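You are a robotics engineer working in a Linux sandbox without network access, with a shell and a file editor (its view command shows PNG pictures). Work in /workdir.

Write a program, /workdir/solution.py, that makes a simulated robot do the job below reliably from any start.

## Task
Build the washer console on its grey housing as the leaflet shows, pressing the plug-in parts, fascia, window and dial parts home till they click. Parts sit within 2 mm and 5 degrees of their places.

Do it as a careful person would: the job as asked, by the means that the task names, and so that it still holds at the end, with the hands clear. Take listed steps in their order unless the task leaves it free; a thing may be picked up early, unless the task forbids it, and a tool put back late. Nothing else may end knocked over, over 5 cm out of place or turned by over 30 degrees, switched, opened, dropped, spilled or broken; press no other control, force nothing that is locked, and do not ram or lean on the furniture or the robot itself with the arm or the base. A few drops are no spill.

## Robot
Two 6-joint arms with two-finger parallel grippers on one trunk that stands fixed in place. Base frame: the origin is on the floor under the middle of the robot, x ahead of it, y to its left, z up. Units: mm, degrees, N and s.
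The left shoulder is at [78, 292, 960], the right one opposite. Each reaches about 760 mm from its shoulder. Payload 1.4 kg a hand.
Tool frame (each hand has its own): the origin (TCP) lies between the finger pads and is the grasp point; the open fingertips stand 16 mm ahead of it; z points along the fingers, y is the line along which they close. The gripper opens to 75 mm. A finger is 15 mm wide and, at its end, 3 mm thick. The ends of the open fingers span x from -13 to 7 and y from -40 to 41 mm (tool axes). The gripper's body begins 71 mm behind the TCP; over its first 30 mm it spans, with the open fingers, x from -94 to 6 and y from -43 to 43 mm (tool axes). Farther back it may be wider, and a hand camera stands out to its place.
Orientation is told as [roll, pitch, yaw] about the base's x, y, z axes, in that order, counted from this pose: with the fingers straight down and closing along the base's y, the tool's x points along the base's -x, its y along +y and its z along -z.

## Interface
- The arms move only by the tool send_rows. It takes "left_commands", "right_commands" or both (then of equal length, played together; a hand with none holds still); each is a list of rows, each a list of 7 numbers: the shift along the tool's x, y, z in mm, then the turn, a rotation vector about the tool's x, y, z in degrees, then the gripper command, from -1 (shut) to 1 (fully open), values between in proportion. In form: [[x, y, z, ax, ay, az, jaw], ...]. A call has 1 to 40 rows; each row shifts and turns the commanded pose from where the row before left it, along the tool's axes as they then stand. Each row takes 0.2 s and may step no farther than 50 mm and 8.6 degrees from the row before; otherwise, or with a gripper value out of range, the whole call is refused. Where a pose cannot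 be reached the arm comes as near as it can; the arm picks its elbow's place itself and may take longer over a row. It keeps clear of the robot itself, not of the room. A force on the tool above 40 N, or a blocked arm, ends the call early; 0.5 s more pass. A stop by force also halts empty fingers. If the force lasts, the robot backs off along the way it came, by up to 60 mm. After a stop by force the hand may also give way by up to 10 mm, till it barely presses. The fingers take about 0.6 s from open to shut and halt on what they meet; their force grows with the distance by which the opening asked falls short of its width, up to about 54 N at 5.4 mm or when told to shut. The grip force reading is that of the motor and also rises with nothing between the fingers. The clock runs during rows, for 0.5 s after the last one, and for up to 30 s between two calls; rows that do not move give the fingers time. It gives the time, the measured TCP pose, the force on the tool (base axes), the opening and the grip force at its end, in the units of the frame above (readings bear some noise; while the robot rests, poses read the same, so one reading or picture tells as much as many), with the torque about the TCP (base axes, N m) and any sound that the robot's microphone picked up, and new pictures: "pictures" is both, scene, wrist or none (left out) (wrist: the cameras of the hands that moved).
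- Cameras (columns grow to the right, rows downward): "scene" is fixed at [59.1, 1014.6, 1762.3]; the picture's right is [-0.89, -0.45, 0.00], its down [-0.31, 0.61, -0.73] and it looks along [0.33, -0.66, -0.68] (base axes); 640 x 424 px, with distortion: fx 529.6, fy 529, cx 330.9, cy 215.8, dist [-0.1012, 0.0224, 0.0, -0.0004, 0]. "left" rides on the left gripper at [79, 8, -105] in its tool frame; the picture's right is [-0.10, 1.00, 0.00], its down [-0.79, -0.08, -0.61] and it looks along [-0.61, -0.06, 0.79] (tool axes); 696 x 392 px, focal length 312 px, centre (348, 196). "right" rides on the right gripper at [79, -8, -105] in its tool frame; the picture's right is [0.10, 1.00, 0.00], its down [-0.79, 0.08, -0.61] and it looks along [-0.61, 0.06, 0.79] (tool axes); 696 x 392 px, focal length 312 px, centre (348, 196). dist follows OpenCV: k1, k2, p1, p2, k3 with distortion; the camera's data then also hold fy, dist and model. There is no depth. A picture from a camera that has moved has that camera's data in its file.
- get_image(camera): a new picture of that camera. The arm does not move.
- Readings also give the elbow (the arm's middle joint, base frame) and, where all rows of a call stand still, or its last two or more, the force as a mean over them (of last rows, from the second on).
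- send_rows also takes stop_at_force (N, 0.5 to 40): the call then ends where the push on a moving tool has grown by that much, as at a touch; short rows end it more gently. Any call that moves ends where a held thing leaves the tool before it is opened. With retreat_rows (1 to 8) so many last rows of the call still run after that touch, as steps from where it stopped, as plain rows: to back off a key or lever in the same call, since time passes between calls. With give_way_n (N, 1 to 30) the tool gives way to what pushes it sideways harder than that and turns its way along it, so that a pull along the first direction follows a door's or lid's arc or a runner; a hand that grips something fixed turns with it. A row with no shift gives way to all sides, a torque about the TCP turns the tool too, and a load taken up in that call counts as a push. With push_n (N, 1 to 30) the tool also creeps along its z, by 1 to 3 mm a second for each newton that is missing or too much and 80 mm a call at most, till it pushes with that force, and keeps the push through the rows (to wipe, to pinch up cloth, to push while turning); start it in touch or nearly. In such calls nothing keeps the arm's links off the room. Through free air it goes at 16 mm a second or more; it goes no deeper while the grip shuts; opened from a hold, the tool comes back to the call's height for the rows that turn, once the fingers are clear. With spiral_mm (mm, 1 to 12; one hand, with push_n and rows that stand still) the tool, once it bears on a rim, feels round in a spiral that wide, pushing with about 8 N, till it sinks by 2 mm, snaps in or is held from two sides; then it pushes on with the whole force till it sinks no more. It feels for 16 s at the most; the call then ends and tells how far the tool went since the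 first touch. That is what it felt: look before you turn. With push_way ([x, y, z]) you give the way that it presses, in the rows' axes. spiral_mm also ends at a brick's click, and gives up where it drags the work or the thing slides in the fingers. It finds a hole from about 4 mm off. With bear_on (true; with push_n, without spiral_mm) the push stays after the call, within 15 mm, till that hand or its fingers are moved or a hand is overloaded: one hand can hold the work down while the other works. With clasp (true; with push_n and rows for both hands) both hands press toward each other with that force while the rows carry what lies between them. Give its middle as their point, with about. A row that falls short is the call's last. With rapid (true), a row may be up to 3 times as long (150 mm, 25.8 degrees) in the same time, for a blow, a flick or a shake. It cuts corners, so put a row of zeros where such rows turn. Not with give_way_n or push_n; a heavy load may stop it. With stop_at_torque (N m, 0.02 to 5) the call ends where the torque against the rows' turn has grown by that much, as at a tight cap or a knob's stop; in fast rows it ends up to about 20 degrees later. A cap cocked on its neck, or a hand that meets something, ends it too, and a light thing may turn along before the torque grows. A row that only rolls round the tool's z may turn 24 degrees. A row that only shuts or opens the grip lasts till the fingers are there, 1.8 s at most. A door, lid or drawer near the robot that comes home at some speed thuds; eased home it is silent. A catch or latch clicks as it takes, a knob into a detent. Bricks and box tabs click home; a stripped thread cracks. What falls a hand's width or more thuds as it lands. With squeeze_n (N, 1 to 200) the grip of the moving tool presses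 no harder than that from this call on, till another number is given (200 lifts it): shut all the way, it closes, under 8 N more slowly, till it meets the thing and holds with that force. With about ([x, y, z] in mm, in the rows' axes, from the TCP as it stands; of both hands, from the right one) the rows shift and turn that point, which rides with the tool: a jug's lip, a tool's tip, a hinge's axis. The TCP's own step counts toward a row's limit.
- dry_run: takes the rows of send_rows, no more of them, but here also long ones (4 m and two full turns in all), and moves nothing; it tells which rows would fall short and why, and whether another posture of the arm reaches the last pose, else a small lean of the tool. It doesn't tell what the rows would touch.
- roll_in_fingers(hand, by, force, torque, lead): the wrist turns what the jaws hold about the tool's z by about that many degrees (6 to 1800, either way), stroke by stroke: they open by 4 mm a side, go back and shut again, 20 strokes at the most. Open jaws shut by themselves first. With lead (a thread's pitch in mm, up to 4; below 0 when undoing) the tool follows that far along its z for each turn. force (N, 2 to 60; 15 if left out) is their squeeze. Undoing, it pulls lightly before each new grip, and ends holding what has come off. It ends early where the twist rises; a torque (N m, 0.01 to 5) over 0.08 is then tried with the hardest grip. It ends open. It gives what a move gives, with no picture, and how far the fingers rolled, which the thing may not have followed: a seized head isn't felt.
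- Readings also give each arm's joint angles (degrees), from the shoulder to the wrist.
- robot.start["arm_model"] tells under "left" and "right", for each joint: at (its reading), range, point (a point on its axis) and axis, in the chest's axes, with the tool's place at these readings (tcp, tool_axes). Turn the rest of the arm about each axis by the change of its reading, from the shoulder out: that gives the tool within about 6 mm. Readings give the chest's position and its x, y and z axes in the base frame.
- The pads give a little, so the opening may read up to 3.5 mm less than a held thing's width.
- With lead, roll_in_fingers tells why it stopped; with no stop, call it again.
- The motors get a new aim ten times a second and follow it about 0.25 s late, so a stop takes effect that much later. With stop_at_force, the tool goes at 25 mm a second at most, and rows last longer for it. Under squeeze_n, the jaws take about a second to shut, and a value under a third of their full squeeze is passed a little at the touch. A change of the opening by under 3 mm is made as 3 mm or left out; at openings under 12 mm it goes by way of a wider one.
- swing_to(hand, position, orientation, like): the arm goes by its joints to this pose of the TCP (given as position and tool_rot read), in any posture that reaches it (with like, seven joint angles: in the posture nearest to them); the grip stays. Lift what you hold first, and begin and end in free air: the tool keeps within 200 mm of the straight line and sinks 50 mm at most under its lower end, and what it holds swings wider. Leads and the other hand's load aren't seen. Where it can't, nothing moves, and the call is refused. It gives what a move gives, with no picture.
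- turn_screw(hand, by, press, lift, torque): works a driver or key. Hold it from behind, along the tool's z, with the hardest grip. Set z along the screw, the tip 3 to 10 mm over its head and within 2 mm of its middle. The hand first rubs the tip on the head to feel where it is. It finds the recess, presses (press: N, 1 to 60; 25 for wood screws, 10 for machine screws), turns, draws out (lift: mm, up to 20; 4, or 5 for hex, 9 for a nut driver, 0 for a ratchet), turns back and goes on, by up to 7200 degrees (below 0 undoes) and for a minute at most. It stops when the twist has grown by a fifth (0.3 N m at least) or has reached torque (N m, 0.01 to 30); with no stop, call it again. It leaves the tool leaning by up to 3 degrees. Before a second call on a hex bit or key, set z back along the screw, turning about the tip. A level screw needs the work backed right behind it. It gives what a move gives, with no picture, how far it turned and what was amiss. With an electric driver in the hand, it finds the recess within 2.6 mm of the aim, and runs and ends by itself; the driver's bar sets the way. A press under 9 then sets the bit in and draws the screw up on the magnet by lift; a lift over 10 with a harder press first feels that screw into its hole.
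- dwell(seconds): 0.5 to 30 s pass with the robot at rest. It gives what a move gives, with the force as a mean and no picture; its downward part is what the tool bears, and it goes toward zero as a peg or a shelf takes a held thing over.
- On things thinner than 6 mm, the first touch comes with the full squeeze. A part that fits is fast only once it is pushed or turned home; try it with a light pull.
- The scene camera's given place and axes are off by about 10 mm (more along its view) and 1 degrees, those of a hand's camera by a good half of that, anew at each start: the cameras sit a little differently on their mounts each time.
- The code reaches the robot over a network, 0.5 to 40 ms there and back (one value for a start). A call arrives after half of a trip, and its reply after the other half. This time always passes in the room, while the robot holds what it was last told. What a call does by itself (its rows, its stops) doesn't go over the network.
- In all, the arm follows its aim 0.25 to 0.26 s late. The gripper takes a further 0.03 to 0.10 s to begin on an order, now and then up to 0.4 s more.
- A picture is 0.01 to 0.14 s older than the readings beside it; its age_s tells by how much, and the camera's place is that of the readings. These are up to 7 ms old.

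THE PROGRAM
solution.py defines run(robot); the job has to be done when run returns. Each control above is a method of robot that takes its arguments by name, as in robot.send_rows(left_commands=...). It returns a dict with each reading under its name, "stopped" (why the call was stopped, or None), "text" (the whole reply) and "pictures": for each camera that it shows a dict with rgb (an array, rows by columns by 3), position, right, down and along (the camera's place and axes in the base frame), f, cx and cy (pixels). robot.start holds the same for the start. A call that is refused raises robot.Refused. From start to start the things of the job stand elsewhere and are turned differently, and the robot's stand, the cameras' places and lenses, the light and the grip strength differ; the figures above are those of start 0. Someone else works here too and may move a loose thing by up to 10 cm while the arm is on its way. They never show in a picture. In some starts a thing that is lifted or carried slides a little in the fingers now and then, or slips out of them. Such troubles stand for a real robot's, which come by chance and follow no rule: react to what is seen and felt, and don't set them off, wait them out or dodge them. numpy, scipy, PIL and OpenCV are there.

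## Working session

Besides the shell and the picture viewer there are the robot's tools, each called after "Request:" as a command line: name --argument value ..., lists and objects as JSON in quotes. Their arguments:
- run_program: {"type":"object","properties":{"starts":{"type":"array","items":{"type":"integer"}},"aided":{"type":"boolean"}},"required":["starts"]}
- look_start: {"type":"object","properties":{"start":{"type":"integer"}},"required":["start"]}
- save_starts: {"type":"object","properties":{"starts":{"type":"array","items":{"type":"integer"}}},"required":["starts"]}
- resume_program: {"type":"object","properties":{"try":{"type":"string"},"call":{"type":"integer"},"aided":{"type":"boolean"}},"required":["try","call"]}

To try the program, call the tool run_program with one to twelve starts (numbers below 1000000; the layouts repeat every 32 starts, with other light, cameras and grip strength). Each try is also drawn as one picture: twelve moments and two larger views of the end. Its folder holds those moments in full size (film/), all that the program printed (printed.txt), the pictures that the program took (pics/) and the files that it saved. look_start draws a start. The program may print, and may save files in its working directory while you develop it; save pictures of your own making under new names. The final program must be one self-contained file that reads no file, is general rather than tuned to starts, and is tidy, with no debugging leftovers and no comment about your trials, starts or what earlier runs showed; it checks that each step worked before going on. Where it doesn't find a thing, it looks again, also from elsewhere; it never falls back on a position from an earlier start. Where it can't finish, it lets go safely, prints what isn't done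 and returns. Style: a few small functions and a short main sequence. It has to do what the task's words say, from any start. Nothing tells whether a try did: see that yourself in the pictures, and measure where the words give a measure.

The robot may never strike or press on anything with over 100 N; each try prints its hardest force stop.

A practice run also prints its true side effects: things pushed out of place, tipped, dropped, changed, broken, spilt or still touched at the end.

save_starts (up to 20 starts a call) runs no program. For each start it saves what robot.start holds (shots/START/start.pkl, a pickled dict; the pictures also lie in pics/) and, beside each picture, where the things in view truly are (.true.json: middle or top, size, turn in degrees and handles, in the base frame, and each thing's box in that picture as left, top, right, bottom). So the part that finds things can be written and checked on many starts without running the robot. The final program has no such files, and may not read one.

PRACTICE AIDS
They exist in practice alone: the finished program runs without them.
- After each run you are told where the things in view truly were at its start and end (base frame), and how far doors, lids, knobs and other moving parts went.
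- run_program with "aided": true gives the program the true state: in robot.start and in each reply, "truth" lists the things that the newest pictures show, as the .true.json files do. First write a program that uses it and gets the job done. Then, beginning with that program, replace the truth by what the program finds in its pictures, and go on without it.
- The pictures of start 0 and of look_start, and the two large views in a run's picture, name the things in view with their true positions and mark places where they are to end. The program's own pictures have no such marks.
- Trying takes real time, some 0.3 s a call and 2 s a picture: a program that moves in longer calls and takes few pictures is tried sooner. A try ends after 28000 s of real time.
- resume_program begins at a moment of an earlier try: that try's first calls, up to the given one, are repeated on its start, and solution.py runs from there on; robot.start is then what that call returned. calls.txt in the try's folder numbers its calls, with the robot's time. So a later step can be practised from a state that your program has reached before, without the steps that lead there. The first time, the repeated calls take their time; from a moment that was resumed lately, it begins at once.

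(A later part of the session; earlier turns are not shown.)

```bash
cd /workdir; cat src/f_plan.py src/g_see.py src/h_work.py
```

```text
# ---------------------------------------------------------------- room to move, and plans

ROBOT = Body([box(0, 0, 320, 860, 700, 812), box(0, 0, 130, 400, 700, 1300),
              disc(60, 300, 110, 700, 1000), disc(60, -300, 110, 700, 1000)], np.eye(4))
CORNER, CELLS = np.array([-200, -1000]), np.array([1300, 2000])


def widened(cells, by):
    return cv2.dilate(cells, cv2.getStructuringElement(cv2.MORPH_ELLIPSE, (2 * by + 1, 2 * by + 1)))


def cell_of(points):
    return tuple(np.moveaxis(np.clip((points[..., :2] - CORNER + 0.5).astype(int), 0, CELLS - 1), -1, 0))


def heights(body):
    """The cells under a body, and its height over each."""
    if not np.array_equal(getattr(body, "measured_at", None), body.pose):
        x, y = cell_of(body.corners())
        cells = slice(max(x.min() - 1, 0), x.max() + 2), slice(max(y.min() - 1, 0), y.max() + 2)
        grid = np.stack(np.meshgrid(*[np.arange(n)[s] for n, s in zip(CELLS, cells)], indexing="ij"), -1) + CORNER
        eye = np.r_[grid.mean((0, 1)), 9e4]
        rays = unit(np.c_[grid.reshape(-1, 2), np.full(grid.size // 2, TABLE)] - eye)
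        body.measured_at = body.pose.copy()
        body.heights = cells, (eye[2] + cast([body], eye, rays)[0] * rays[:, 2]).reshape(grid.shape[:2])
    return body.heights


class Relief:
    """How high the things stand over each square millimetre of the table."""

    def __init__(self, bodies):
        self.top = np.full(CELLS, TABLE, np.float32)
        for cells, height in map(heights, [ROBOT, *bodies]):
            self.top[cells] = np.maximum(self.top[cells], height)
        self.widened = functools.cache(lambda by: widened(self.top, by))

    def room(self, poses, points, by):
        """For each pose, how far its points stay above all that stands within `by` of them."""
        out = [np.zeros(0)]
        for some in np.split(poses, range(500, len(poses), 500)):
            at = points.astype(np.float32) @ some[:, :3, :3].transpose(0, 2, 1).astype(np.float32) + some[:, None, :3, 3]
            out.append((at[..., 2] - self.widened(by)[cell_of(at)]).min(1))
        return np.concatenate(out)


def leeway(arm, poses):
    """How many degrees the joints keep from their ends and the elbow from being straight."""
    q = joints(arm.sign, poses) - arm.flaws[:6]
    return np.nan_to_num(np.minimum(q - np.maximum(LOW, [-999, -999, 20, -999, -999, -999]), HIGH - q).min(-1), nan=-99)


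def lean(poses):
    return np.degrees(np.arccos(np.clip(-poses[..., 2, 2], -1, 1)))


def awkwardness(arm, relief, poses, openings):
    """A cost for working at each tool pose: inf where the arm can't reach it or the hand would touch something."""
    cost = np.full(len(poses), np.inf)
    fair = np.flatnonzero((lean(poses) < 63) & (np.abs(poses[:, 2, 1]) < 0.45))
    spare = np.minimum(leeway(arm, poses[fair]), leeway(arm, raised(poses[fair], 50)))
    for opening in np.unique(openings):
        chosen = (spare > 3) & (openings[fair] == opening)
        some, (close, sparse) = fair[chosen], hand_points(opening)
        tips, rest = relief.room(poses[some], close, 1), relief.room(poses[some], sparse, 9)
        cramped = 0.3 * (relief.room(poses[some], close, 3) < 0.5) + 0.3 * np.exp(-tips / 1.5) + np.exp(-rest.clip(0) / 6)
        cost[some] = np.where((tips > 0.4) & (rest > 3.5), cramped + 0.5 * np.exp(-spare[chosen] / 8), np.inf)
    return cost


@functools.cache
def grasps(kind):
    """The ways to hold a kind of part: the tool's poses in the part's frame, the widths, and a cost for each."""
    found, part = [], Body(kind.solids, np.eye(4))
    for (x, y, z, width, way, depth), spin in itertools.product(kind.grips, (90, -90)[:1 + (kind.turns == 1)]):
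        points = np.vstack(hand_points(width + 2))
        for tilt in range(-180, 180, 5):
            pose = shift(x, y, z) @ turn(2, way + spin) @ turn(1, -tilt) @ DOWN @ shift(-1, 0, depth - 16)
            if part.distance(apply(pose, points)).min() > 0.5:
                found.append((pose, width, 0.3 / depth + 0.002 * width))
    return [np.array(column) for column in zip(*found)]


Move = collections.namedtuple("Move", "arm grasp width pick put final")


def ways_to_hold(arms, relief, kind, pose, slack):
    """For each arm and grasp: its cost with the part at `pose`, and the part's pose in its best turn about z."""
    holds, widths, _ = grasps(kind)
    upright = abs(pose[2, 2]) > 0.98
    count = kind.turns if upright else min(kind.turns, 2)
    turned = np.array([pose @ turn(2, 360 * i / count) for i in range(count)])
    tools, openings = (turned[:, None] @ holds).reshape(-1, 4, 4), np.tile(np.minimum(widths + slack, 75), count)
    cost = np.hstack([(awkwardness(arm, relief, tools, openings) + (lean(tools) / 90) ** 2).reshape(count, -1) for arm in arms])
    return cost.min(0), turned[cost.argmin(0)]


def free_spots(world, relief, radius):
    """Bare places on the table, spread over the reach of both arms."""
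    room = ndimage.distance_transform_edt(((relief.top <= TABLE) & world.bare)[::4, ::4]) * 4
    spots = []
    for x, y in itertools.product((260, 380, 500), (-450, -300, -150, 0, 150, 300, 450)):
        near = np.array([(x + dx, y + dy) for dx in range(-60, 61, 12) for dy in range(-72, 73, 12)])
        free = room[tuple(i // 4 for i in cell_of(near))]
        if free.max() > radius + 14:
            spots.append(near[np.argmax(np.minimum(free, radius + 45) - 0.1 * length(near - (x, y)))])
    return spots


def rough_move(world, part, relief):
    """A move that only brings a part to a better spot, held across its middle in any way that the hand can."""
    body = apply(part.pose, part.solids[0].corners)
    middle = np.r_[body.mean(0)[:2], max(body[:, 2].mean(), body[:, 2].max() - 16)]
    tries = np.array(list(itertools.product(range(0, 360, 15), (-15, 0, 15), range(-30, 61, 5), (0, 3, 6))))
    tools = np.array([shift(*middle) @ turn(2, heading(part.pose[:3, 0]) + yaw) @ turn(0, roll) @ turn(1, -leaning)
                      @ DOWN @ shift(-1, 0, depth - 16) for yaw, roll, leaning, depth in tries])
    widths = np.ptp(tools[:, :3, 1] @ body.T, axis=1).round()
    skew = (widths - widths.min()) / 15 + np.abs(tries[:, 1]) / 20 - tries[:, 3] / 12 + np.where(widths < 69, 0, np.inf)
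    cost = np.array([awkwardness(arm, relief, tools, np.minimum(widths + 9, 75)) + skew for arm in world.arms])
    spots = free_spots(world, relief, part.kind.radius)
    for side, number in zip(*np.unravel_index(np.argsort(cost, axis=None)[:40], cost.shape)):
        arm, grasp, opening = world.arms[side], inv(part.pose) @ tools[number], min(widths[number] + 9, 75)
        if np.isfinite(cost[side, number]) and part.distance(apply(tools[number], hand_points(opening)[0])).min() > 0.5:
            level = shift(*-middle[:2], TABLE - part.corners()[:, 2].min()) @ part.pose
            puts = np.array([shift(*spot) @ turn(2, yaw) @ level for spot in spots for yaw in range(0, 360, 30)])
            worth = awkwardness(arm, relief, puts @ grasp, np.full(len(puts), opening))
            worth += np.abs(length(puts[:, :2, 3] - [60, 300 * arm.sign]) - 380) / 150
            if np.isfinite(worth.min(initial=np.inf)):
                return Move(arm, grasp, widths[number], part.pose, puts[worth.argmin()], False)
    raise Trouble(f"no way to take the {part.name}")


def next_move(world, part, goal):
    """The first move on the best way to `goal`: straight there, or to a bare spot where the part is taken anew."""
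    kind, arms = part.kind, world.arms
    relief = Relief([thing for thing in world.things if thing is not part])
    holds, widths, grasp_cost = grasps(kind)
    first, picks = ways_to_hold(arms, relief, kind, part.pose, 9)
    to_go, puts = ways_to_hold(arms, relief, kind, raised(goal, kind.loose), 4)
    to_go, final = 2 * to_go + np.tile(grasp_cost, 2), np.ones(len(first), bool)
    if (first + to_go).min() > 1.5:
        stops = [shift(*spot, TABLE) @ turn(2, yaw) @ rest for spot in free_spots(world, relief, kind.radius)
                 for rest in kind.rests
                 for yaw in range(0, 360 // kind.turns if abs(rest[2, 2]) > 0.98 else 360, 30)]
        cost, poses = (np.array(a) for a in zip(*[ways_to_hold(arms, relief, kind, stop, 9) for stop in stops]))
        detour = np.array([length(stop[:3, 3] - part.middle()) + length((stop - goal)[:3, 3]) for stop in stops]) / 3000
        for _ in range(4):
            through = cost + ((cost + to_go).min(1) + 1 + detour)[:, None] + np.tile(grasp_cost, 2)
            better = np.flatnonzero(through.min(0) < to_go)
            to_go[better], final[better] = through.min(0)[better], False
            puts[better] = poses[through.argmin(0)[better], better]
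    best = np.argmin(first + to_go)
    if not np.isfinite(first[best] + to_go[best]):
        return rough_move(world, part, relief)
    side, number = divmod(best, len(holds))
    return Move(arms[side], holds[number], widths[number], picks[best], puts[best], final[best])


def hand_pose(position, yaw=0, leaning=0):
    return shift(*position) @ turn(2, yaw) @ turn(1, -leaning) @ DOWN


def ready_pose(arm, way, out=330, z=900):
    """The hand over the table, `out` from the arm's foot along the heading `way`."""
    return shift(60, 300 * arm.sign) @ turn(2, way) @ hand_pose((out, 0, z))


def route(arm, relief, stations):
    """Poses through the stations, by the joints' shortest way, lifted over what stands there."""
    path, angles = [], joints(arm.sign, np.array(stations))
    if np.isnan(angles).any():
        return None
    for a, b in itertools.pairwise(angles):
        path += [links(arm.sign, q)[-1] for q in np.linspace(a, b, int(np.abs(b - a).max() / 2.5) + 2)]
    path, points = np.array(path), np.vstack([hand_points(round(arm.width))[0][::5], hand_points(round(arm.width))[1]])
    if arm.held:
        points = np.vstack([points, apply(arm.in_hand, skin(arm.held.solids, 15))])
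    lift = ndimage.maximum_filter1d((20 - relief.room(path, points, 18)).clip(0), 5)
    path[:, 2, 3] += lift
    kept = [*path[:-1:3], path[-1]]
    return [*kept, stations[-1]] if lift.max() < 170 and leeway(arm, path).min() > -4 else None


def travel(world, arm, pose):
    """Takes the hand to a pose, over the things and clear of the other arm."""
    if length((arm.tool() - pose)[:3, 3]) > 80:
        arm.drift = np.eye(4)
    other, here = world.other(arm), arm.tool()
    relief = Relief([thing for thing in world.things if thing is not arm.held])
    ways = [-arm.sign * joints(arm.sign, end)[0] for end in (here, pose)]
    for by_way_of in ([], [ready_pose(arm, np.mean(ways), 380)], [ready_pose(arm, way, 380) for way in ways]):
        path = route(arm, relief, [here, *by_way_of, pose])
        if path and min(arm.gap(step, other) for step in path) < min(15, arm.gap(here, other) - 1):
            if length((other.tool() - park_pose(other))[:3, 3]) < 30 or np.array_equal(pose, park_pose(arm)):
                continue
            travel(world, other, park_pose(other))
        if path and arm.can_follow(path):
            arm.move(path)
            return
    raise Trouble(f"no clear way for the {arm.side} arm")


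def park_pose(arm):
    return ready_pose(arm, 50 * arm.sign, 280, 920)


# ---------------------------------------------------------------- keeping track of the things

HAND_DOUBT = np.array([1.5, 1.5, 1.5, 0.3, 0.3, 0.3])
GRIP_DOUBT = np.array([1.2, 0.4, 0.8, 1, 3, 1])


class World:
    """The arms, the things, and where the table has been seen bare."""

    def __init__(self, robot):
        self.arms = [Arm(robot, side) for side in ("left", "right")]
        self.things, self.bare = [], np.zeros(CELLS, bool)

    def other(self, arm):
        return self.arms[arm is self.arms[0]]

    def named(self, name):
        return [thing for thing in self.things if thing.name == name]

    def group(self, thing):
        """A thing and all that is built onto it."""
        return [thing] + [each for part in self.things if part.host is thing for each in self.group(part)]

    def freedom(self, thing):
        """How a thing may differ from what is known of it."""
        for arm in self.arms:
            if arm.held is thing:
                return Free([thing], GRIP_DOUBT, arm.tool())
        swing = 60 / thing.kind.radius
        if thing.host:
            sigma = [0.3, 0.3, 0.4, swing / 6, swing / 6, swing / 6]
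        elif thing.name == "board":
            sigma = [2, 2, 1, 2, 0.5, swing]
        else:
            sigma = [2, 2, 0.1, swing / 10, swing / 10, swing]
        return Free(self.group(thing), np.array(sigma), shift(*thing.middle()))


def in_sight(view, thing, far=420):
    points = apply(thing.pose, skin(thing.solids[:1], 40))
    return np.any(view.shows(view.project(points)) & (length(points - view.pose[:3, 3]) < far))


def outlines_in(view, things, hands=()):
    seen = [thing for thing in things if in_sight(view, thing)]
    bodies = seen + list(hands)
    outlines = [Outline(view, body, [other for other in bodies if other is not body]) for body in bodies]
    return [outline for outline in outlines if len(outline.local) > 3]


def observe(world, arms, reaches=((6, 4), (3, 2, 2))):
    """Takes a picture with each arm, and fits the hands and the things in sight. Gives the outlines."""
    views, hands = [arm.look() for arm in arms], [Body(finger_solids(arm.width), arm.tool()) for arm in arms]
    things = [thing for thing in world.things if thing.name not in ("leaflet", "bin")]
    frees = [Free([view, hand] + [arm.held] * bool(arm.held), HAND_DOUBT, hand.pose)
             for arm, view, hand in zip(arms, views, hands)]
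    frees += [world.freedom(thing) for thing in things if any(in_sight(view, thing) for view in views)]
    for some in reaches:
        outlines = [outline for view, own in zip(views, hands)
                    for outline in outlines_in(view, things, [hand for hand in hands if hand is not own])]
        fit(outlines, frees, some)
    for arm, hand in zip(arms, hands):
        arm.drift = hand.pose @ inv(arm.tool_at(arm.q, arm.play))
        if arm.held:
            arm.in_hand = inv(hand.pose) @ arm.held.pose
    return outlines


def support(outlines, thing):
    """How well the pictures bear out that the thing is where it is thought to be, from 0 to 1."""
    own = [outline for outline in outlines if outline.body is thing]
    return sum(outline.support() * len(outline.local) for outline in own) / (4 + sum(len(o.local) for o in own))


# ---------------------------------------------------------------- handling the parts

SQUEEZE = 30


def take(world, part, move):
    """Grips a part and lifts it."""
    arm, part.pose = move.arm, move.pick
    arm.grip(move.width + 9)
    travel(world, arm, raised(part.pose @ move.grasp, 30))
    observe(world, [arm])
    arm.settle(raised(part.pose @ move.grasp, 14), within=1.5)
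    observe(world, [arm])
    arm.settle(part.pose @ move.grasp, size=0.8)
    arm.grip(0, squeeze_n=SQUEEZE)
    if not 0.6 * move.width < arm.width < move.width + 3:
        raise Trouble(f"the {part.name} is not in the fingers")
    arm.held, arm.in_hand = part, inv(arm.tool()) @ part.pose
    arm.in_hand[1, 3] -= (arm.in_hand @ move.grasp)[1, 3]
    arm.move([raised(arm.tool(), 35)], step=12)
    observe(world, [arm])


def carry(world, arm, pose):
    travel(world, arm, pose @ inv(arm.in_hand))


def let_go(world, arm, gap):
    """Opens the fingers by `gap` and lifts them clear."""
    arm.held = None
    arm.grip(arm.width + gap)
    arm.ease(raised(arm.tool(), 10), 0.4)
    arm.move([raised(arm.tool(), 22)], step=12)


def set_down(world, arm, pose):
    """Stands the held part on the table."""
    carry(world, arm, raised(pose, 25))
    observe(world, [arm])
    arm.settle(raised(pose, 8) @ inv(arm.in_hand), within=1.5)
    observe(world, [arm])
    arm.ease(raised(pose, -1.5) @ inv(arm.in_hand), 0.6)
    part = arm.held
    part.pose = raised(part.pose, TABLE - part.corners()[:, 2].min())
    let_go(world, arm, 9)
    observe(world, [arm])
```

```bash
cd /workdir; cat dev/harness.py exp/b.py exp/cur.py dev/lib.py dev/crop.py dev/pr.sh
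```

```text
# dev only: logging, overlays, checkpoints
exec(open('/workdir/dev/lib.py').read())
class Spy:
    def __init__(s,robot,n=0): s.r=robot; s.n=n; s.start=robot.start; s.Refused=robot.Refused; s.truth=None
    def __getattr__(s,k):
        f=getattr(s.r,k)
        def g(**kw):
            s.n+=1; r=f(**kw)
            if k=='get_image': s.truth=r.get('truth'); s.pic=r['pictures'][kw['camera']]
            if k!='dry_run':
                extra={a:b for a,b in r.items() if not a.startswith(('left','right','chest')) and a not in('text','clock','pictures','truth','arm_model','stops so far') and not a.startswith('stopped in') and b}
                if extra: print('   #',s.n,k,extra)
            return r
        return g
SHOT=[0]
def save_overlay(outs,tag=''):
    os.makedirs('my',exist_ok=True)
    for v in dict.fromkeys(o.view for o in outs):
        SHOT[0]+=1; cv2.imwrite(f'my/{SHOT[0]:03d}{tag}.jpg',draw(v,[o for o in outs if o.view is v]),[1,88])
_observe=observe
def observe(world,arms,*a,**k):
    t=time.process_time(); outs=_observe(world,arms,*a,**k); t=time.process_time()-t
    save_overlay(outs,'_%d'%arms[0].robot.n)
    print('  obs',SHOT[0],'call',arms[0].robot.n,*[f'{x.side[0]} drift {untwist(inv(x.tool_at(x.q,x.play))@x.tool())}' for x in arms],f'{t:.1f}s')
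    return outs
def checkpoint(world,tag):
    st=dict(n=world.arms[0].robot.n,bare=np.packbits(world.bare),things=[(t.name,t.pose,world.things.index(t.host) if t.host else None) for t in world.things],
      arms=[{k:(world.things.index(v) if k=='held' and v else v) for k,v in a.__dict__.items() if k not in('robot','reply')} for a in world.arms])
    pickle.dump(st,open(f'cp_{st["n"]}.pkl','wb')); print('CHECKPOINT',tag,st['n'])
def restore(robot,path):
    st=pickle.load(open(path,'rb')); spy=Spy(robot,st['n']); w=World.__new__(World)
    w.things=[Thing(n,p) for n,p,h in st['things']]; w.bare=np.unpackbits(st['bare'])[:CELLS.prod()].reshape(CELLS).astype(bool)
    for t,(n,p,h) in zip(w.things,st['things']): t.host=None if h is None else w.things[h]
    w.arms=[]
    for d in st['arms']:
        a=Arm.__new__(Arm); a.__dict__.update(d); a.robot=spy; a.held=None if d['held'] is None else w.things[d['held']]; w.arms.append(a)
    return w
def world1(robot):
    w=World(Spy(robot)); w.things=things1(); w.bare[170+200:640+200,1000-560:1000+560]=True
    FL=pickle.load(open('/workdir/dev/fl1.pkl','rb'))
    for a in w.arms: a.flaws=np.array(FL[a.side],float)
    return w
def say(a,tag,T=None):
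    t=a.tool(); print(tag,a.robot.n,t[:3,3] if T is None else (t-T)[:3,3],'' if T is None else untwist(t@inv(T))[3:],'F',a.force,'w',a.width)
def rel(part,goal):
    return untwist(inv(goal)@part.pose)
def truth(a,name): print('   truth',[(t['name'],t['centre'],t['yaw'],t['tilt'],t['foot_top_z']) for t in a.robot.truth or [] if name in t['name']])
_ease=Arm.ease
def ease(self,pose,*a,**k):
    _ease(self,pose,*a,**k); say(self,'    ease',pose)
Arm.ease=ease
_grip=Arm.grip
def grip(self,*a,**k):
    T=self.tool(); _grip(self,*a,**k); say(self,'    grip',T)
Arm.grip=grip
_pressing=Arm.pressing
def pressing(self,pose,point,force):
    say(self,f'    press {force}',pose); return _pressing(self,pose,point,force)
Arm.pressing=pressing
def lower(w,arm,goal,h0,h1,size=.5):
    n=int(h0-h1)+3; arm.shake([raised(goal(),h)@inv(arm.in_hand) for h in np.r_[np.linspace(h0,h1,n-3),h1,h1,h1]],[size]*(n-3)+[size*.7,size*.4,0])
def bring(w,name,host,place):
    part=min([t for t in w.named(name) if not t.host],key=lambda t:length(t.middle()[:2])); host=w.named(host)[0]; goal0=lambda: host.pose@shift(*place)
    while True:
        m=next_move(w,part,goal0()); arm=m.arm; print('MOVE',name,arm.side,m.width,m.final,'leans',lean(m.pick@m.grasp).round(),lean(m.put@m.grasp).round(),m.put[:3,3])
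        take(w,part,m); print('in hand',untwist(arm.in_hand@m.grasp),'w',arm.width)
        if m.final: break
        set_down(w,arm,m.put); print('stood',rel(part,m.put)); checkpoint(w,'stood')
    spin=inv(raised(goal0(),part.kind.loose))@m.put; goal=lambda: goal0()@spin
    carry(w,arm,raised(goal(),part.kind.entry+20)); observe(w,[arm])
    arm.settle(raised(goal(),part.kind.entry+5)@inv(arm.in_hand)); observe(w,[arm]); print('hover',rel(part,goal())); checkpoint(w,'hover '+name)
    return part,host,arm,goal

def step(w,name,host,place,pr):
        part,host,arm,goal=bring(w,name,host,place); c=arm.clicks
        lower(w,arm,goal,part.kind.entry+4,part.kind.loose-2); observe(w,[arm]); print('   =>',rel(part,goal())); truth(arm,name); checkpoint(w,'in')
        if pr:
            T=goal()@inv(arm.in_hand)
            print('PRESS',arm.press(T,goal()[:3,3])); arm.robot.get_image(camera=arm.side); truth(arm,name)
        part.host=host; let_go(w,arm,5); part.pose=goal(); o=observe(w,[arm]); print('   =>',rel(part,goal()),'support',support(o,part)); truth(arm,name); checkpoint(w,'done '+name)
exec(open('/workdir/exp/b.py').read())
def run(robot):
    w=restore(robot,'/workdir/runs/027_start1/cp_451.pkl')
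    for st in STEPS[11:]: step(w,*st)
import glob,pickle,sys,os,time
for f in sorted(glob.glob('/workdir/src/[a-z]_*.py')): exec(compile(open(f).read(),f,'exec'))
sys.path.insert(0,'/workdir'); from mont import mont
np.set_printoptions(precision=2,suppress=True,linewidth=170)
def things1():
    N=['board','housing','fascia','key frame','red key','blue key','grey key','grey key','grey key','green key','light ring','buzzer','relay','relay','capacitor','display','rotor','knob','bezel','cap','window','plug tray','dial tray']
    T=[Thing(n,p) for n,p in zip(N,pickle.load(open('/workdir/dev/ob1.pkl','rb'))+pickle.load(open('/workdir/dev/ob2.pkl','rb')))]
    T[15].pose=shift(502,404,740)@turn(2,-46)@KINDS['display'].rests[0]
    T[16].pose=raised(T[16].pose,740-T[16].corners()[:,2].min())
    return T+[Thing('leaflet',shift(690,30,740)@turn(2,-90)),Thing('bin',shift(740,470,740)@turn(2,-90))]
def draw(view,outs,s=2,g=0.7):
    im=cv2.resize((255*(view.rgb.clip(0,255)/255)**g).astype(np.uint8)[:,:,::-1].copy(),None,fx=s,fy=s,interpolation=cv2.INTER_CUBIC)
    for o in outs:
        if not len(o.local): continue
        o.measure(2); m=o.misses()[0]; at=o.pixels()[0]
        for (x,y),w,e in zip((at+.5)*s-.5,o.weight,m):
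            cv2.circle(im,(int(round(x*8)),int(round(y*8))),8,(0,255,0) if w>.2 and abs(e)<.8 else (0,0,255),-1,cv2.LINE_AA,3)
    return im
class Fake:
    def __init__(s,n): s.start=pickle.load(open(f'/workdir/shots/{n}/start.pkl','rb'))
import sys,glob,cv2; sys.path.insert(0,'/workdir'); from mont import mont
run=glob.glob(f'/workdir/runs/{sys.argv[1]}*')[0]; cols=int(sys.argv[2]); W=int(sys.argv[3]); S=float(sys.argv[4]); ims=[];labs=[]
for n in sys.argv[5:]:
    f=glob.glob(f'{run}/my/{int(n):03d}*')[0]; im=cv2.imread(f); h=min(W*3//4,780); y0=max(0,min(784-h,320-h//2)); ims.append(im[y0:y0+h,max(0,696-W//2):696+W//2]); labs.append(f.split('/')[-1])
mont(ims,'/workdir/v/a.png',cols,S,labs)
#!/bin/bash
d=$(ls -d /workdir/runs/* | tail -1); [ -n "$1" ] && d=$(ls -d /workdir/runs/$1*); echo $d; grep -v -E "${2:-  obs}" $d/printed.txt
```

```bash
cd /workdir; ls runs/028_start1; grep -n -E "MOVE|CHECKPOINT|obs|=>|PRESS|hover" runs/028_start1/printed.txt | cut -c1-170 | head -150
```

```text
calls.txt
cp_470.pkl
cp_472.pkl
cp_476.pkl
cp_492.pkl
cp_494.pkl
cp_498.pkl
cp_517.pkl
cp_519.pkl
cp_523.pkl
cp_540.pkl
cp_542.pkl
cp_546.pkl
cp_565.pkl
cp_567.pkl
cp_579.pkl
cp_599.pkl
cp_601.pkl
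cp_610.pkl
cp_629.pkl
cp_631.pkl
cp_643.pkl
cp_662.pkl
cp_664.pkl
cp_676.pkl
cp_698.pkl
cp_714.pkl
cp_716.pkl
cp_728.pkl
film
film.png
my
pics
printed.txt
solution.py
1:MOVE grey key left 14 True leans 1.0 0.0 [394.3   76.86 755.63]
3:  obs 1 call 457 l drift [-0.93  0.97 -0.72 -0.3  -0.16 -0.07] 0.6s
5:  obs 2 call 459 l drift [-1.29  0.82 -0.69 -0.27 -0.14 -0.1 ] 0.5s
8:  obs 3 call 463 l drift [-0.8   0.73 -0.32 -0.27 -0.13 -0.07] 0.5s
10:  obs 4 call 466 l drift [ 0.47 -0.09 -0.81  0.15  0.1  -0.08] 0.5s
14:  obs 5 call 470 l drift [-0.17 -0.09 -0.19  0.05  0.11  0.04] 0.6s
15:hover [ 0.68  0.81 15.2  -0.39  0.22 -0.08]
16:CHECKPOINT hover grey key 470
17:  obs 6 call 472 l drift [ 0.05 -0.06 -0.2   0.05  0.09  0.03] 0.6s
18:   => [-0.36  0.98  2.17  0.13 -0.09 -0.27]
20:CHECKPOINT in 472
23:  obs 7 call 476 l drift [-0.01  0.2   0.11  0.09  0.07  0.02] 0.5s
24:   => [-0.22  0.21  0.23 -0.32 -0.22  0.01] support 0.3455039869807501
26:CHECKPOINT done grey key 476
27:MOVE grey key left 14 True leans 1.0 0.0 [395.08  55.56 755.16]
29:  obs 8 call 480 l drift [ 0.68  0.86  0.61 -0.04  0.11 -0.06] 0.4s
31:  obs 9 call 482 l drift [ 0.38  0.82  0.69 -0.07  0.09 -0.02] 0.4s
35:  obs 10 call 487 l drift [ 0.46  1.14  0.83 -0.1   0.01 -0.12] 0.5s
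37:  obs 11 call 490 l drift [ 0.52  0.15 -0.72  0.08  0.11 -0.11] 0.4s
39:  obs 12 call 492 l drift [-0.19 -0.26 -0.29  0.09  0.17  0.03] 0.5s
40:hover [ 0.29  0.52 14.92 -0.44  0.09 -0.03]
41:CHECKPOINT hover grey key 492
42:  obs 13 call 494 l drift [-0.   -0.28 -0.21  0.07  0.16  0.01] 0.5s
43:   => [-0.55  0.4   1.38 -0.23  0.   -0.13]
45:CHECKPOINT in 494
48:  obs 14 call 498 l drift [ 0.09  0.09 -0.    0.    0.14 -0.09] 0.5s
49:   => [-0.15  0.15  0.16 -0.2  -0.16  0.01] support 0.36005138266690445
51:CHECKPOINT done grey key 498
52:MOVE grey key left 14 True leans 30.0 30.0 [395.31  34.57 755.03]
54:  obs 15 call 502 l drift [-0.81 -0.57 -0.1   0.01 -0.03 -0.05] 0.1s
56:  obs 16 call 504 l drift [-0.34 -0.04 -1.17 -0.09  0.03 -0.  ] 0.1s
61:  obs 17 call 510 l drift [ 0.1  -0.22 -0.25 -0.16  0.07  0.05] 0.1s
63:  obs 18 call 513 l drift [ 0.49  0.27 -0.26 -0.23 -0.06 -0.03] 0.5s
67:  obs 19 call 517 l drift [ 0.52 -0.05  0.45 -0.19 -0.13  0.06] 0.5s
68:hover [-0.16  0.34 15.01 -0.01  0.13  0.08]
69:CHECKPOINT hover grey key 517
70:  obs 20 call 519 l drift [ 0.31  0.55  0.06 -0.31 -0.18 -0.02] 0.7s
71:   => [-1.18  1.49  6.29  0.6   0.14  0.37]
73:CHECKPOINT in 519
76:  obs 21 call 523 l drift [ 0.91 -0.06  0.83 -0.2  -0.05  0.02] 0.5s
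77:   => [ 0.01 -0.03 -0.08  0.03  0.    0.  ] support 0.10458956801499202
79:CHECKPOINT done grey key 523
80:MOVE green key left 14 True leans 1.0 0.0 [395.23  14.25 755.56]
82:  obs 22 call 527 l drift [ 0.53 -1.11 -0.58  0.03  0.28 -0.04] 0.3s
84:  obs 23 call 529 l drift [ 0.76 -1.66 -0.73  0.27  0.29  0.11] 0.3s
87:  obs 24 call 533 l drift [ 1.09 -1.65 -0.68  0.31  0.3  -0.01] 0.3s
89:  obs 25 call 536 l drift [ 0.84 -1.02 -0.78  0.15  0.16  0.02] 0.5s
93:  obs 26 call 540 l drift [ 0.01 -1.03 -0.22  0.18  0.04  0.17] 0.5s
94:hover [ 0.7   1.75 12.64 -0.12 -0.07 -0.3 ]
95:CHECKPOINT hover green key 540
96:  obs 27 call 542 l drift [-0.33 -1.21  0.43  0.26 -0.01  0.19] 0.5s
97:   => [ 0.05  1.47  0.03  0.05  0.13 -0.07]
99:CHECKPOINT in 542
102:  obs 28 call 546 l drift [ 0.33 -1.04  0.56  0.17  0.1   0.12] 0.4s
103:   => [ 0.14  0.32  0.37 -0.4   0.05 -0.01] support 0.44762793553982744
105:CHECKPOINT done green key 546
106:MOVE fascia right 60 True leans 15.0 15.0 [405.48   2.26 743.41]
108:  obs 29 call 552 r drift [-0.11  1.97  0.64 -0.    0.22 -0.06] 0.5s
110:  obs 30 call 554 r drift [ 1.3   1.14  0.36  0.2   0.26 -0.02] 0.6s
113:  obs 31 call 558 r drift [ 0.69  1.4   0.62  0.1   0.2  -0.01] 0.6s
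115:  obs 32 call 561 r drift [-0.3   0.32  0.55 -0.03  0.1  -0.06] 0.5s
119:  obs 33 call 565 r drift [ 0.54  0.13  0.48 -0.06  0.45 -0.  ] 0.5s
120:hover [ 2.67  0.6  12.61  0.49 -0.38 -0.02]
121:CHECKPOINT hover fascia 565
122:  obs 34 call 567 r drift [ 0.15 -0.11  0.42  0.04  0.77 -0.02] 0.5s
123:   => [-0.27  2.14  9.35  0.32 -0.26 -0.15]
125:CHECKPOINT in 567
132:PRESS False
136:  obs 35 call 579 r drift [-0.29  0.18  1.95  0.14  0.43 -0.03] 0.4s
137:   => [-0.18  0.54  1.2  -0.01  0.05 -0.02] support 0.7435879466367306
139:CHECKPOINT done fascia 579
140:MOVE window right 34 True leans 0.0 0.0 [407.24 -43.28 774.8 ]
142:  obs 36 call 583 r drift [ 0.4   0.59 -0.22  0.02 -0.2   0.04] 0.3s
145:  obs 37 call 586 r drift [ 0.44  0.72 -0.09  0.02 -0.28  0.01] 0.2s
150:  obs 38 call 592 r drift [ 0.24  0.33  0.17  0.16 -0.29 -0.03] 0.3s
152:  obs 39 call 595 r drift [-0.76  0.98  1.76  0.03  0.29 -0.11] 0.6s
156:  obs 40 call 599 r drift [0.15 0.38 1.82 0.06 0.23 0.05] 0.7s
157:hover [ 2.1   1.62  7.49 -0.04  0.03 -0.27]
158:CHECKPOINT hover window 599
159:  obs 41 call 601 r drift [0.43 0.8  1.52 0.   0.16 0.01] 0.5s
160:   => [ 0.8  -0.56  2.56  0.14  1.35  0.1 ]
162:CHECKPOINT in 601
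167:PRESS True
171:  obs 42 call 610 r drift [0.32 0.71 2.37 0.03 0.21 0.02] 0.6s
172:   => [ 0.01 -0.2   0.08  0.    0.02 -0.  ] support 0.3434604208202578
174:CHECKPOINT done window 610
175:MOVE bezel right 45 True leans 19.0 20.0 [ 408.16 -108.53  773.58]
177:  obs 43 call 614 r drift [ 0.04  1.59 -0.33  0.05  0.15  0.06] 0.2s
179:  obs 44 call 616 r drift [-0.32  1.34 -0.1  -0.06  0.14 -0.01] 0.1s
184:  obs 45 call 622 r drift [-0.72  1.54  0.4   0.    0.2   0.04] 0.2s
186:  obs 46 call 626 r drift [-1.26  0.48  0.35 -0.17 -0.32 -0.07] 0.3s
189:  obs 47 call 629 r drift [-1.67  0.49  0.66 -0.27 -0.4  -0.1 ] 0.3s
190:hover [-0.48  1.04 10.97  1.15  0.02  0.12]
191:CHECKPOINT hover bezel 629
192:  obs 48 call 631 r drift [-1.7   0.18  0.05 -0.3  -0.48 -0.02] 0.2s
193:   => [-1.14  0.44 12.41  2.62  0.2  -0.66]
195:CHECKPOINT in 631
202:PRESS False
206:  obs 49 call 643 r drift [-2.03  0.27  1.14 -0.35 -0.5  -0.09] 0.3s
207:   => [-0.15  0.33  0.17 -0.01 -0.05 -0.01] support 0.22181746287182605
209:CHECKPOINT done bezel 643
210:MOVE knob right 34 True leans 0.0 0.0 [ 409.3  -107.27  782.55]
212:  obs 50 call 647 r drift [-0.26  0.17  0.26  0.   -0.43 -0.04] 0.1s
215:  obs 51 call 650 r drift [-0.18  0.34  0.48 -0.05 -0.44 -0.03] 0.1s
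220:  obs 52 call 656 r drift [-0.56  0.17  0.93 -0.03 -0.45 -0.08] 0.2s
222:  obs 53 call 659 r drift [-0.76 -0.03  0.42 -0.01  0.04 -0.09] 0.7s
225:  obs 54 call 662 r drift [-0.59 -0.19  0.67  0.06  0.04 -0.02] 0.7s
226:hover [ 0.35  0.12 14.53  0.52  0.09 -0.02]
227:CHECKPOINT hover knob 662
228:  obs 55 call 664 r drift [-0.6  -0.04  0.33 -0.02  0.06 -0.05] 0.6s
229:   => [ 0.73 -0.22  3.08 -0.39 -0.01  0.1 ]
231:CHECKPOINT in 664
238:PRESS False
242:  obs 56 call 676 r drift [-0.23 -0.2   1.27 -0.04  0.06  0.11] 0.7s
243:   => [0.09 0.18 0.34 0.12 0.06 0.  ] support 0.45568393020126774
245:CHECKPOINT done knob 676
246:MOVE cap right 29 False leans 30.0 30.0 [ 500. -300.  740.]
248:  obs 57 call 680 r drift [-0.2  -0.92 -0.3   0.02  0.01 -0.01] 0.1s
250:  obs 58 call 682 r drift [-0.16 -0.43 -0.57  0.01  0.01 -0.  ] 0.0s
255:  obs 59 call 688 r drift [-0.16 -0.43 -0.57  0.01  0.01 -0.  ] 0.0s
257:  obs 60 call 691 r drift [-0.  0.  0.  0.  0.  0.] 0.1s
259:  obs 61 call 693 r drift [-0.  0.  0.  0.  0. -0.] 0.0s
263:  obs 62 call 698 r drift [ 0.44  0.42  0.66 -0.01  0.01  0.  ] 0.0s
265:CHECKPOINT stood 698
266:MOVE cap right 29 True leans 0.0 0.0 [ 409.3  -106.9   799.78]
268:  obs 63 call 702 r drift [-0.46  0.22 -0.31  0.14 -0.22 -0.06] 0.3s
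270:  obs 64 call 704 r drift [-0.25  0.21 -0.2   0.15 -0.26 -0.05] 0.2s
274:  obs 65 call 709 r drift [-0.47  0.33 -0.04  0.26 -0.28 -0.05] 0.3s
276:  obs 66 call 712 r drift [-1.98  0.07  0.31  0.01 -0.07 -0.23] 0.7s
278:  obs 67 call 714 r drift [-0.78  0.07  1.04 -0.06 -0.02 -0.04] 0.7s
279:hover [ 0.73 -4.86  7.6  -2.59 -0.3  -0.23]
280:CHECKPOINT hover cap 714
281:  obs 68 call 716 r drift [-0.65  0.02  1.   -0.14  0.06 -0.03] 0.8s
282:   => [ 0.21 -2.21  2.57 -0.16 -0.14 -0.06]
284:CHECKPOINT in 716
292:PRESS True
296:  obs 69 call 728 r drift [-0.66 -0.14  1.09 -0.05  0.    0.  ] 0.7s
297:   => [-0.09  0.25  0.27 -0.11 -0.   -0.  ] support 0.32735112532437866
299:CHECKPOINT done cap 728
```

View /workdir/runs/028_start1/film.png

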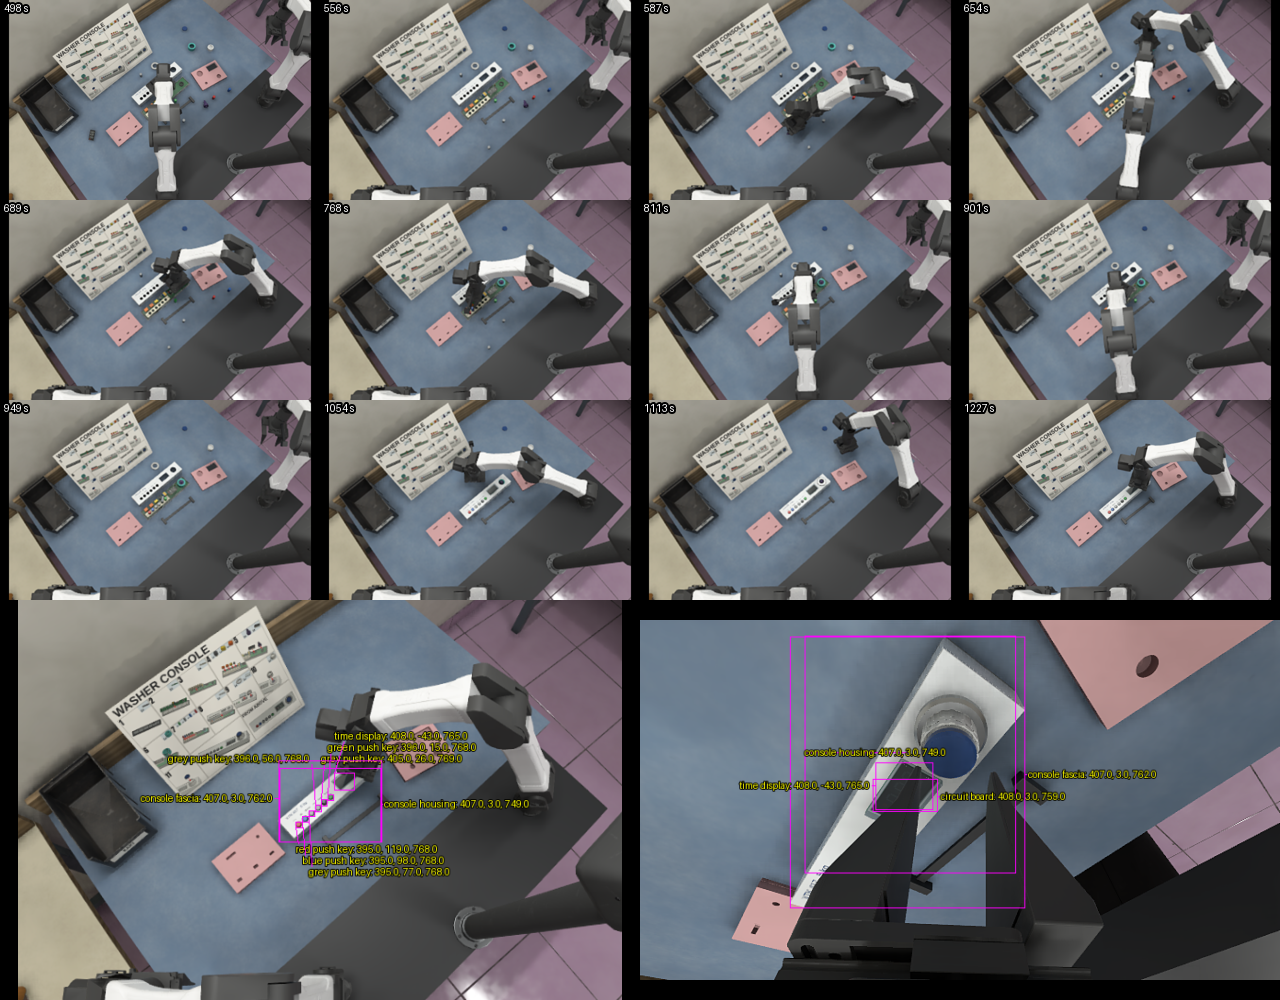

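```bash
cd /workdir; python3 dev/crop.py 028 3 640 0.75 16 17 19 20 21 28; sed -n 52,80p runs/028_start1/printed.txt | cut -c1-250
```

```text
MOVE grey key left 14 True leans 30.0 30.0 [395.31  34.57 755.03]
    grip 499 [-0.31  0.27  1.41] [-0.   -0.    0.01] F [-0.2  0.3  0.3] w 22.7
  obs 15 call 502 l drift [-0.81 -0.57 -0.1   0.01 -0.03 -0.05] 0.1s
    ease 503 [-0.01 -0.25  0.52] [ 0.05  0.06 -0.18] F [-0.4  0.6  0.5] w 22.7
  obs 16 call 504 l drift [-0.34 -0.04 -1.17 -0.09  0.03 -0.  ] 0.1s
    ease 505 [ 1.46 -1.24 -0.07] [-0.11 -0.14  0.04] F [ 0.   0.8 -0.4] w 22.7
    ease 506 [-1.38  0.67 -1.78] [0.15 0.27 0.04] F [-0.1  0.6 -0.3] w 22.7
    ease 507 [ 0.39 -0.75  1.94] [-0.18 -0.09 -0.11] F [-1.   0.3  0.6] w 22.7
    grip 508 [ 0.12  0.31 -0.59] [ 0.07 -0.05  0.1 ] F [ 1.5 -0.7  0.8] w 12.8
  obs 17 call 510 l drift [ 0.1  -0.22 -0.25 -0.16  0.07  0.05] 0.1s
in hand [-0.26 -0.16  0.55  0.42 -4.19 -0.12] w 12.8
  obs 18 call 513 l drift [ 0.49  0.27 -0.26 -0.23 -0.06 -0.03] 0.5s
    ease 514 [-0.15 -0.83 -0.44] [ 0.06 -0.07 -0.04] F [-0.5  0.3  0.6] w 12.8
    ease 515 [-0.03  0.56 -1.6 ] [0.31 0.17 0.17] F [0.1 0.4 0.1] w 12.8
    ease 516 [0.43 0.26 0.65] [-0.03 -0.09  0.16] F [-1.1 -0.9  0.5] w 12.8
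  obs 19 call 517 l drift [ 0.52 -0.05  0.45 -0.19 -0.13  0.06] 0.5s
hover [-0.16  0.34 15.01 -0.01  0.13  0.08]
CHECKPOINT hover grey key 517
  obs 20 call 519 l drift [ 0.31  0.55  0.06 -0.31 -0.18 -0.02] 0.7s
   => [-1.18  1.49  6.29  0.6   0.14  0.37]
   truth []
CHECKPOINT in 519
    grip 520 [-0.19  0.46 -2.97] [ 0.27  0.16 -0.26] F [-0.8  0.7 -0.6] w 17.6
    ease 521 [ 0.14  0.18 -2.08] [ 0.01  0.01 -0.2 ] F [ 0.4 -0.1  0.5] w 17.6
  obs 21 call 523 l drift [ 0.91 -0.06  0.83 -0.2  -0.05  0.02] 0.5s
   => [ 0.01 -0.03 -0.08  0.03  0.    0.  ] support 0.10458956801499202
   truth []
CHECKPOINT done grey key 523
MOVE green key left 14 True leans 1.0 0.0 [395.23  14.25 755.56]
```

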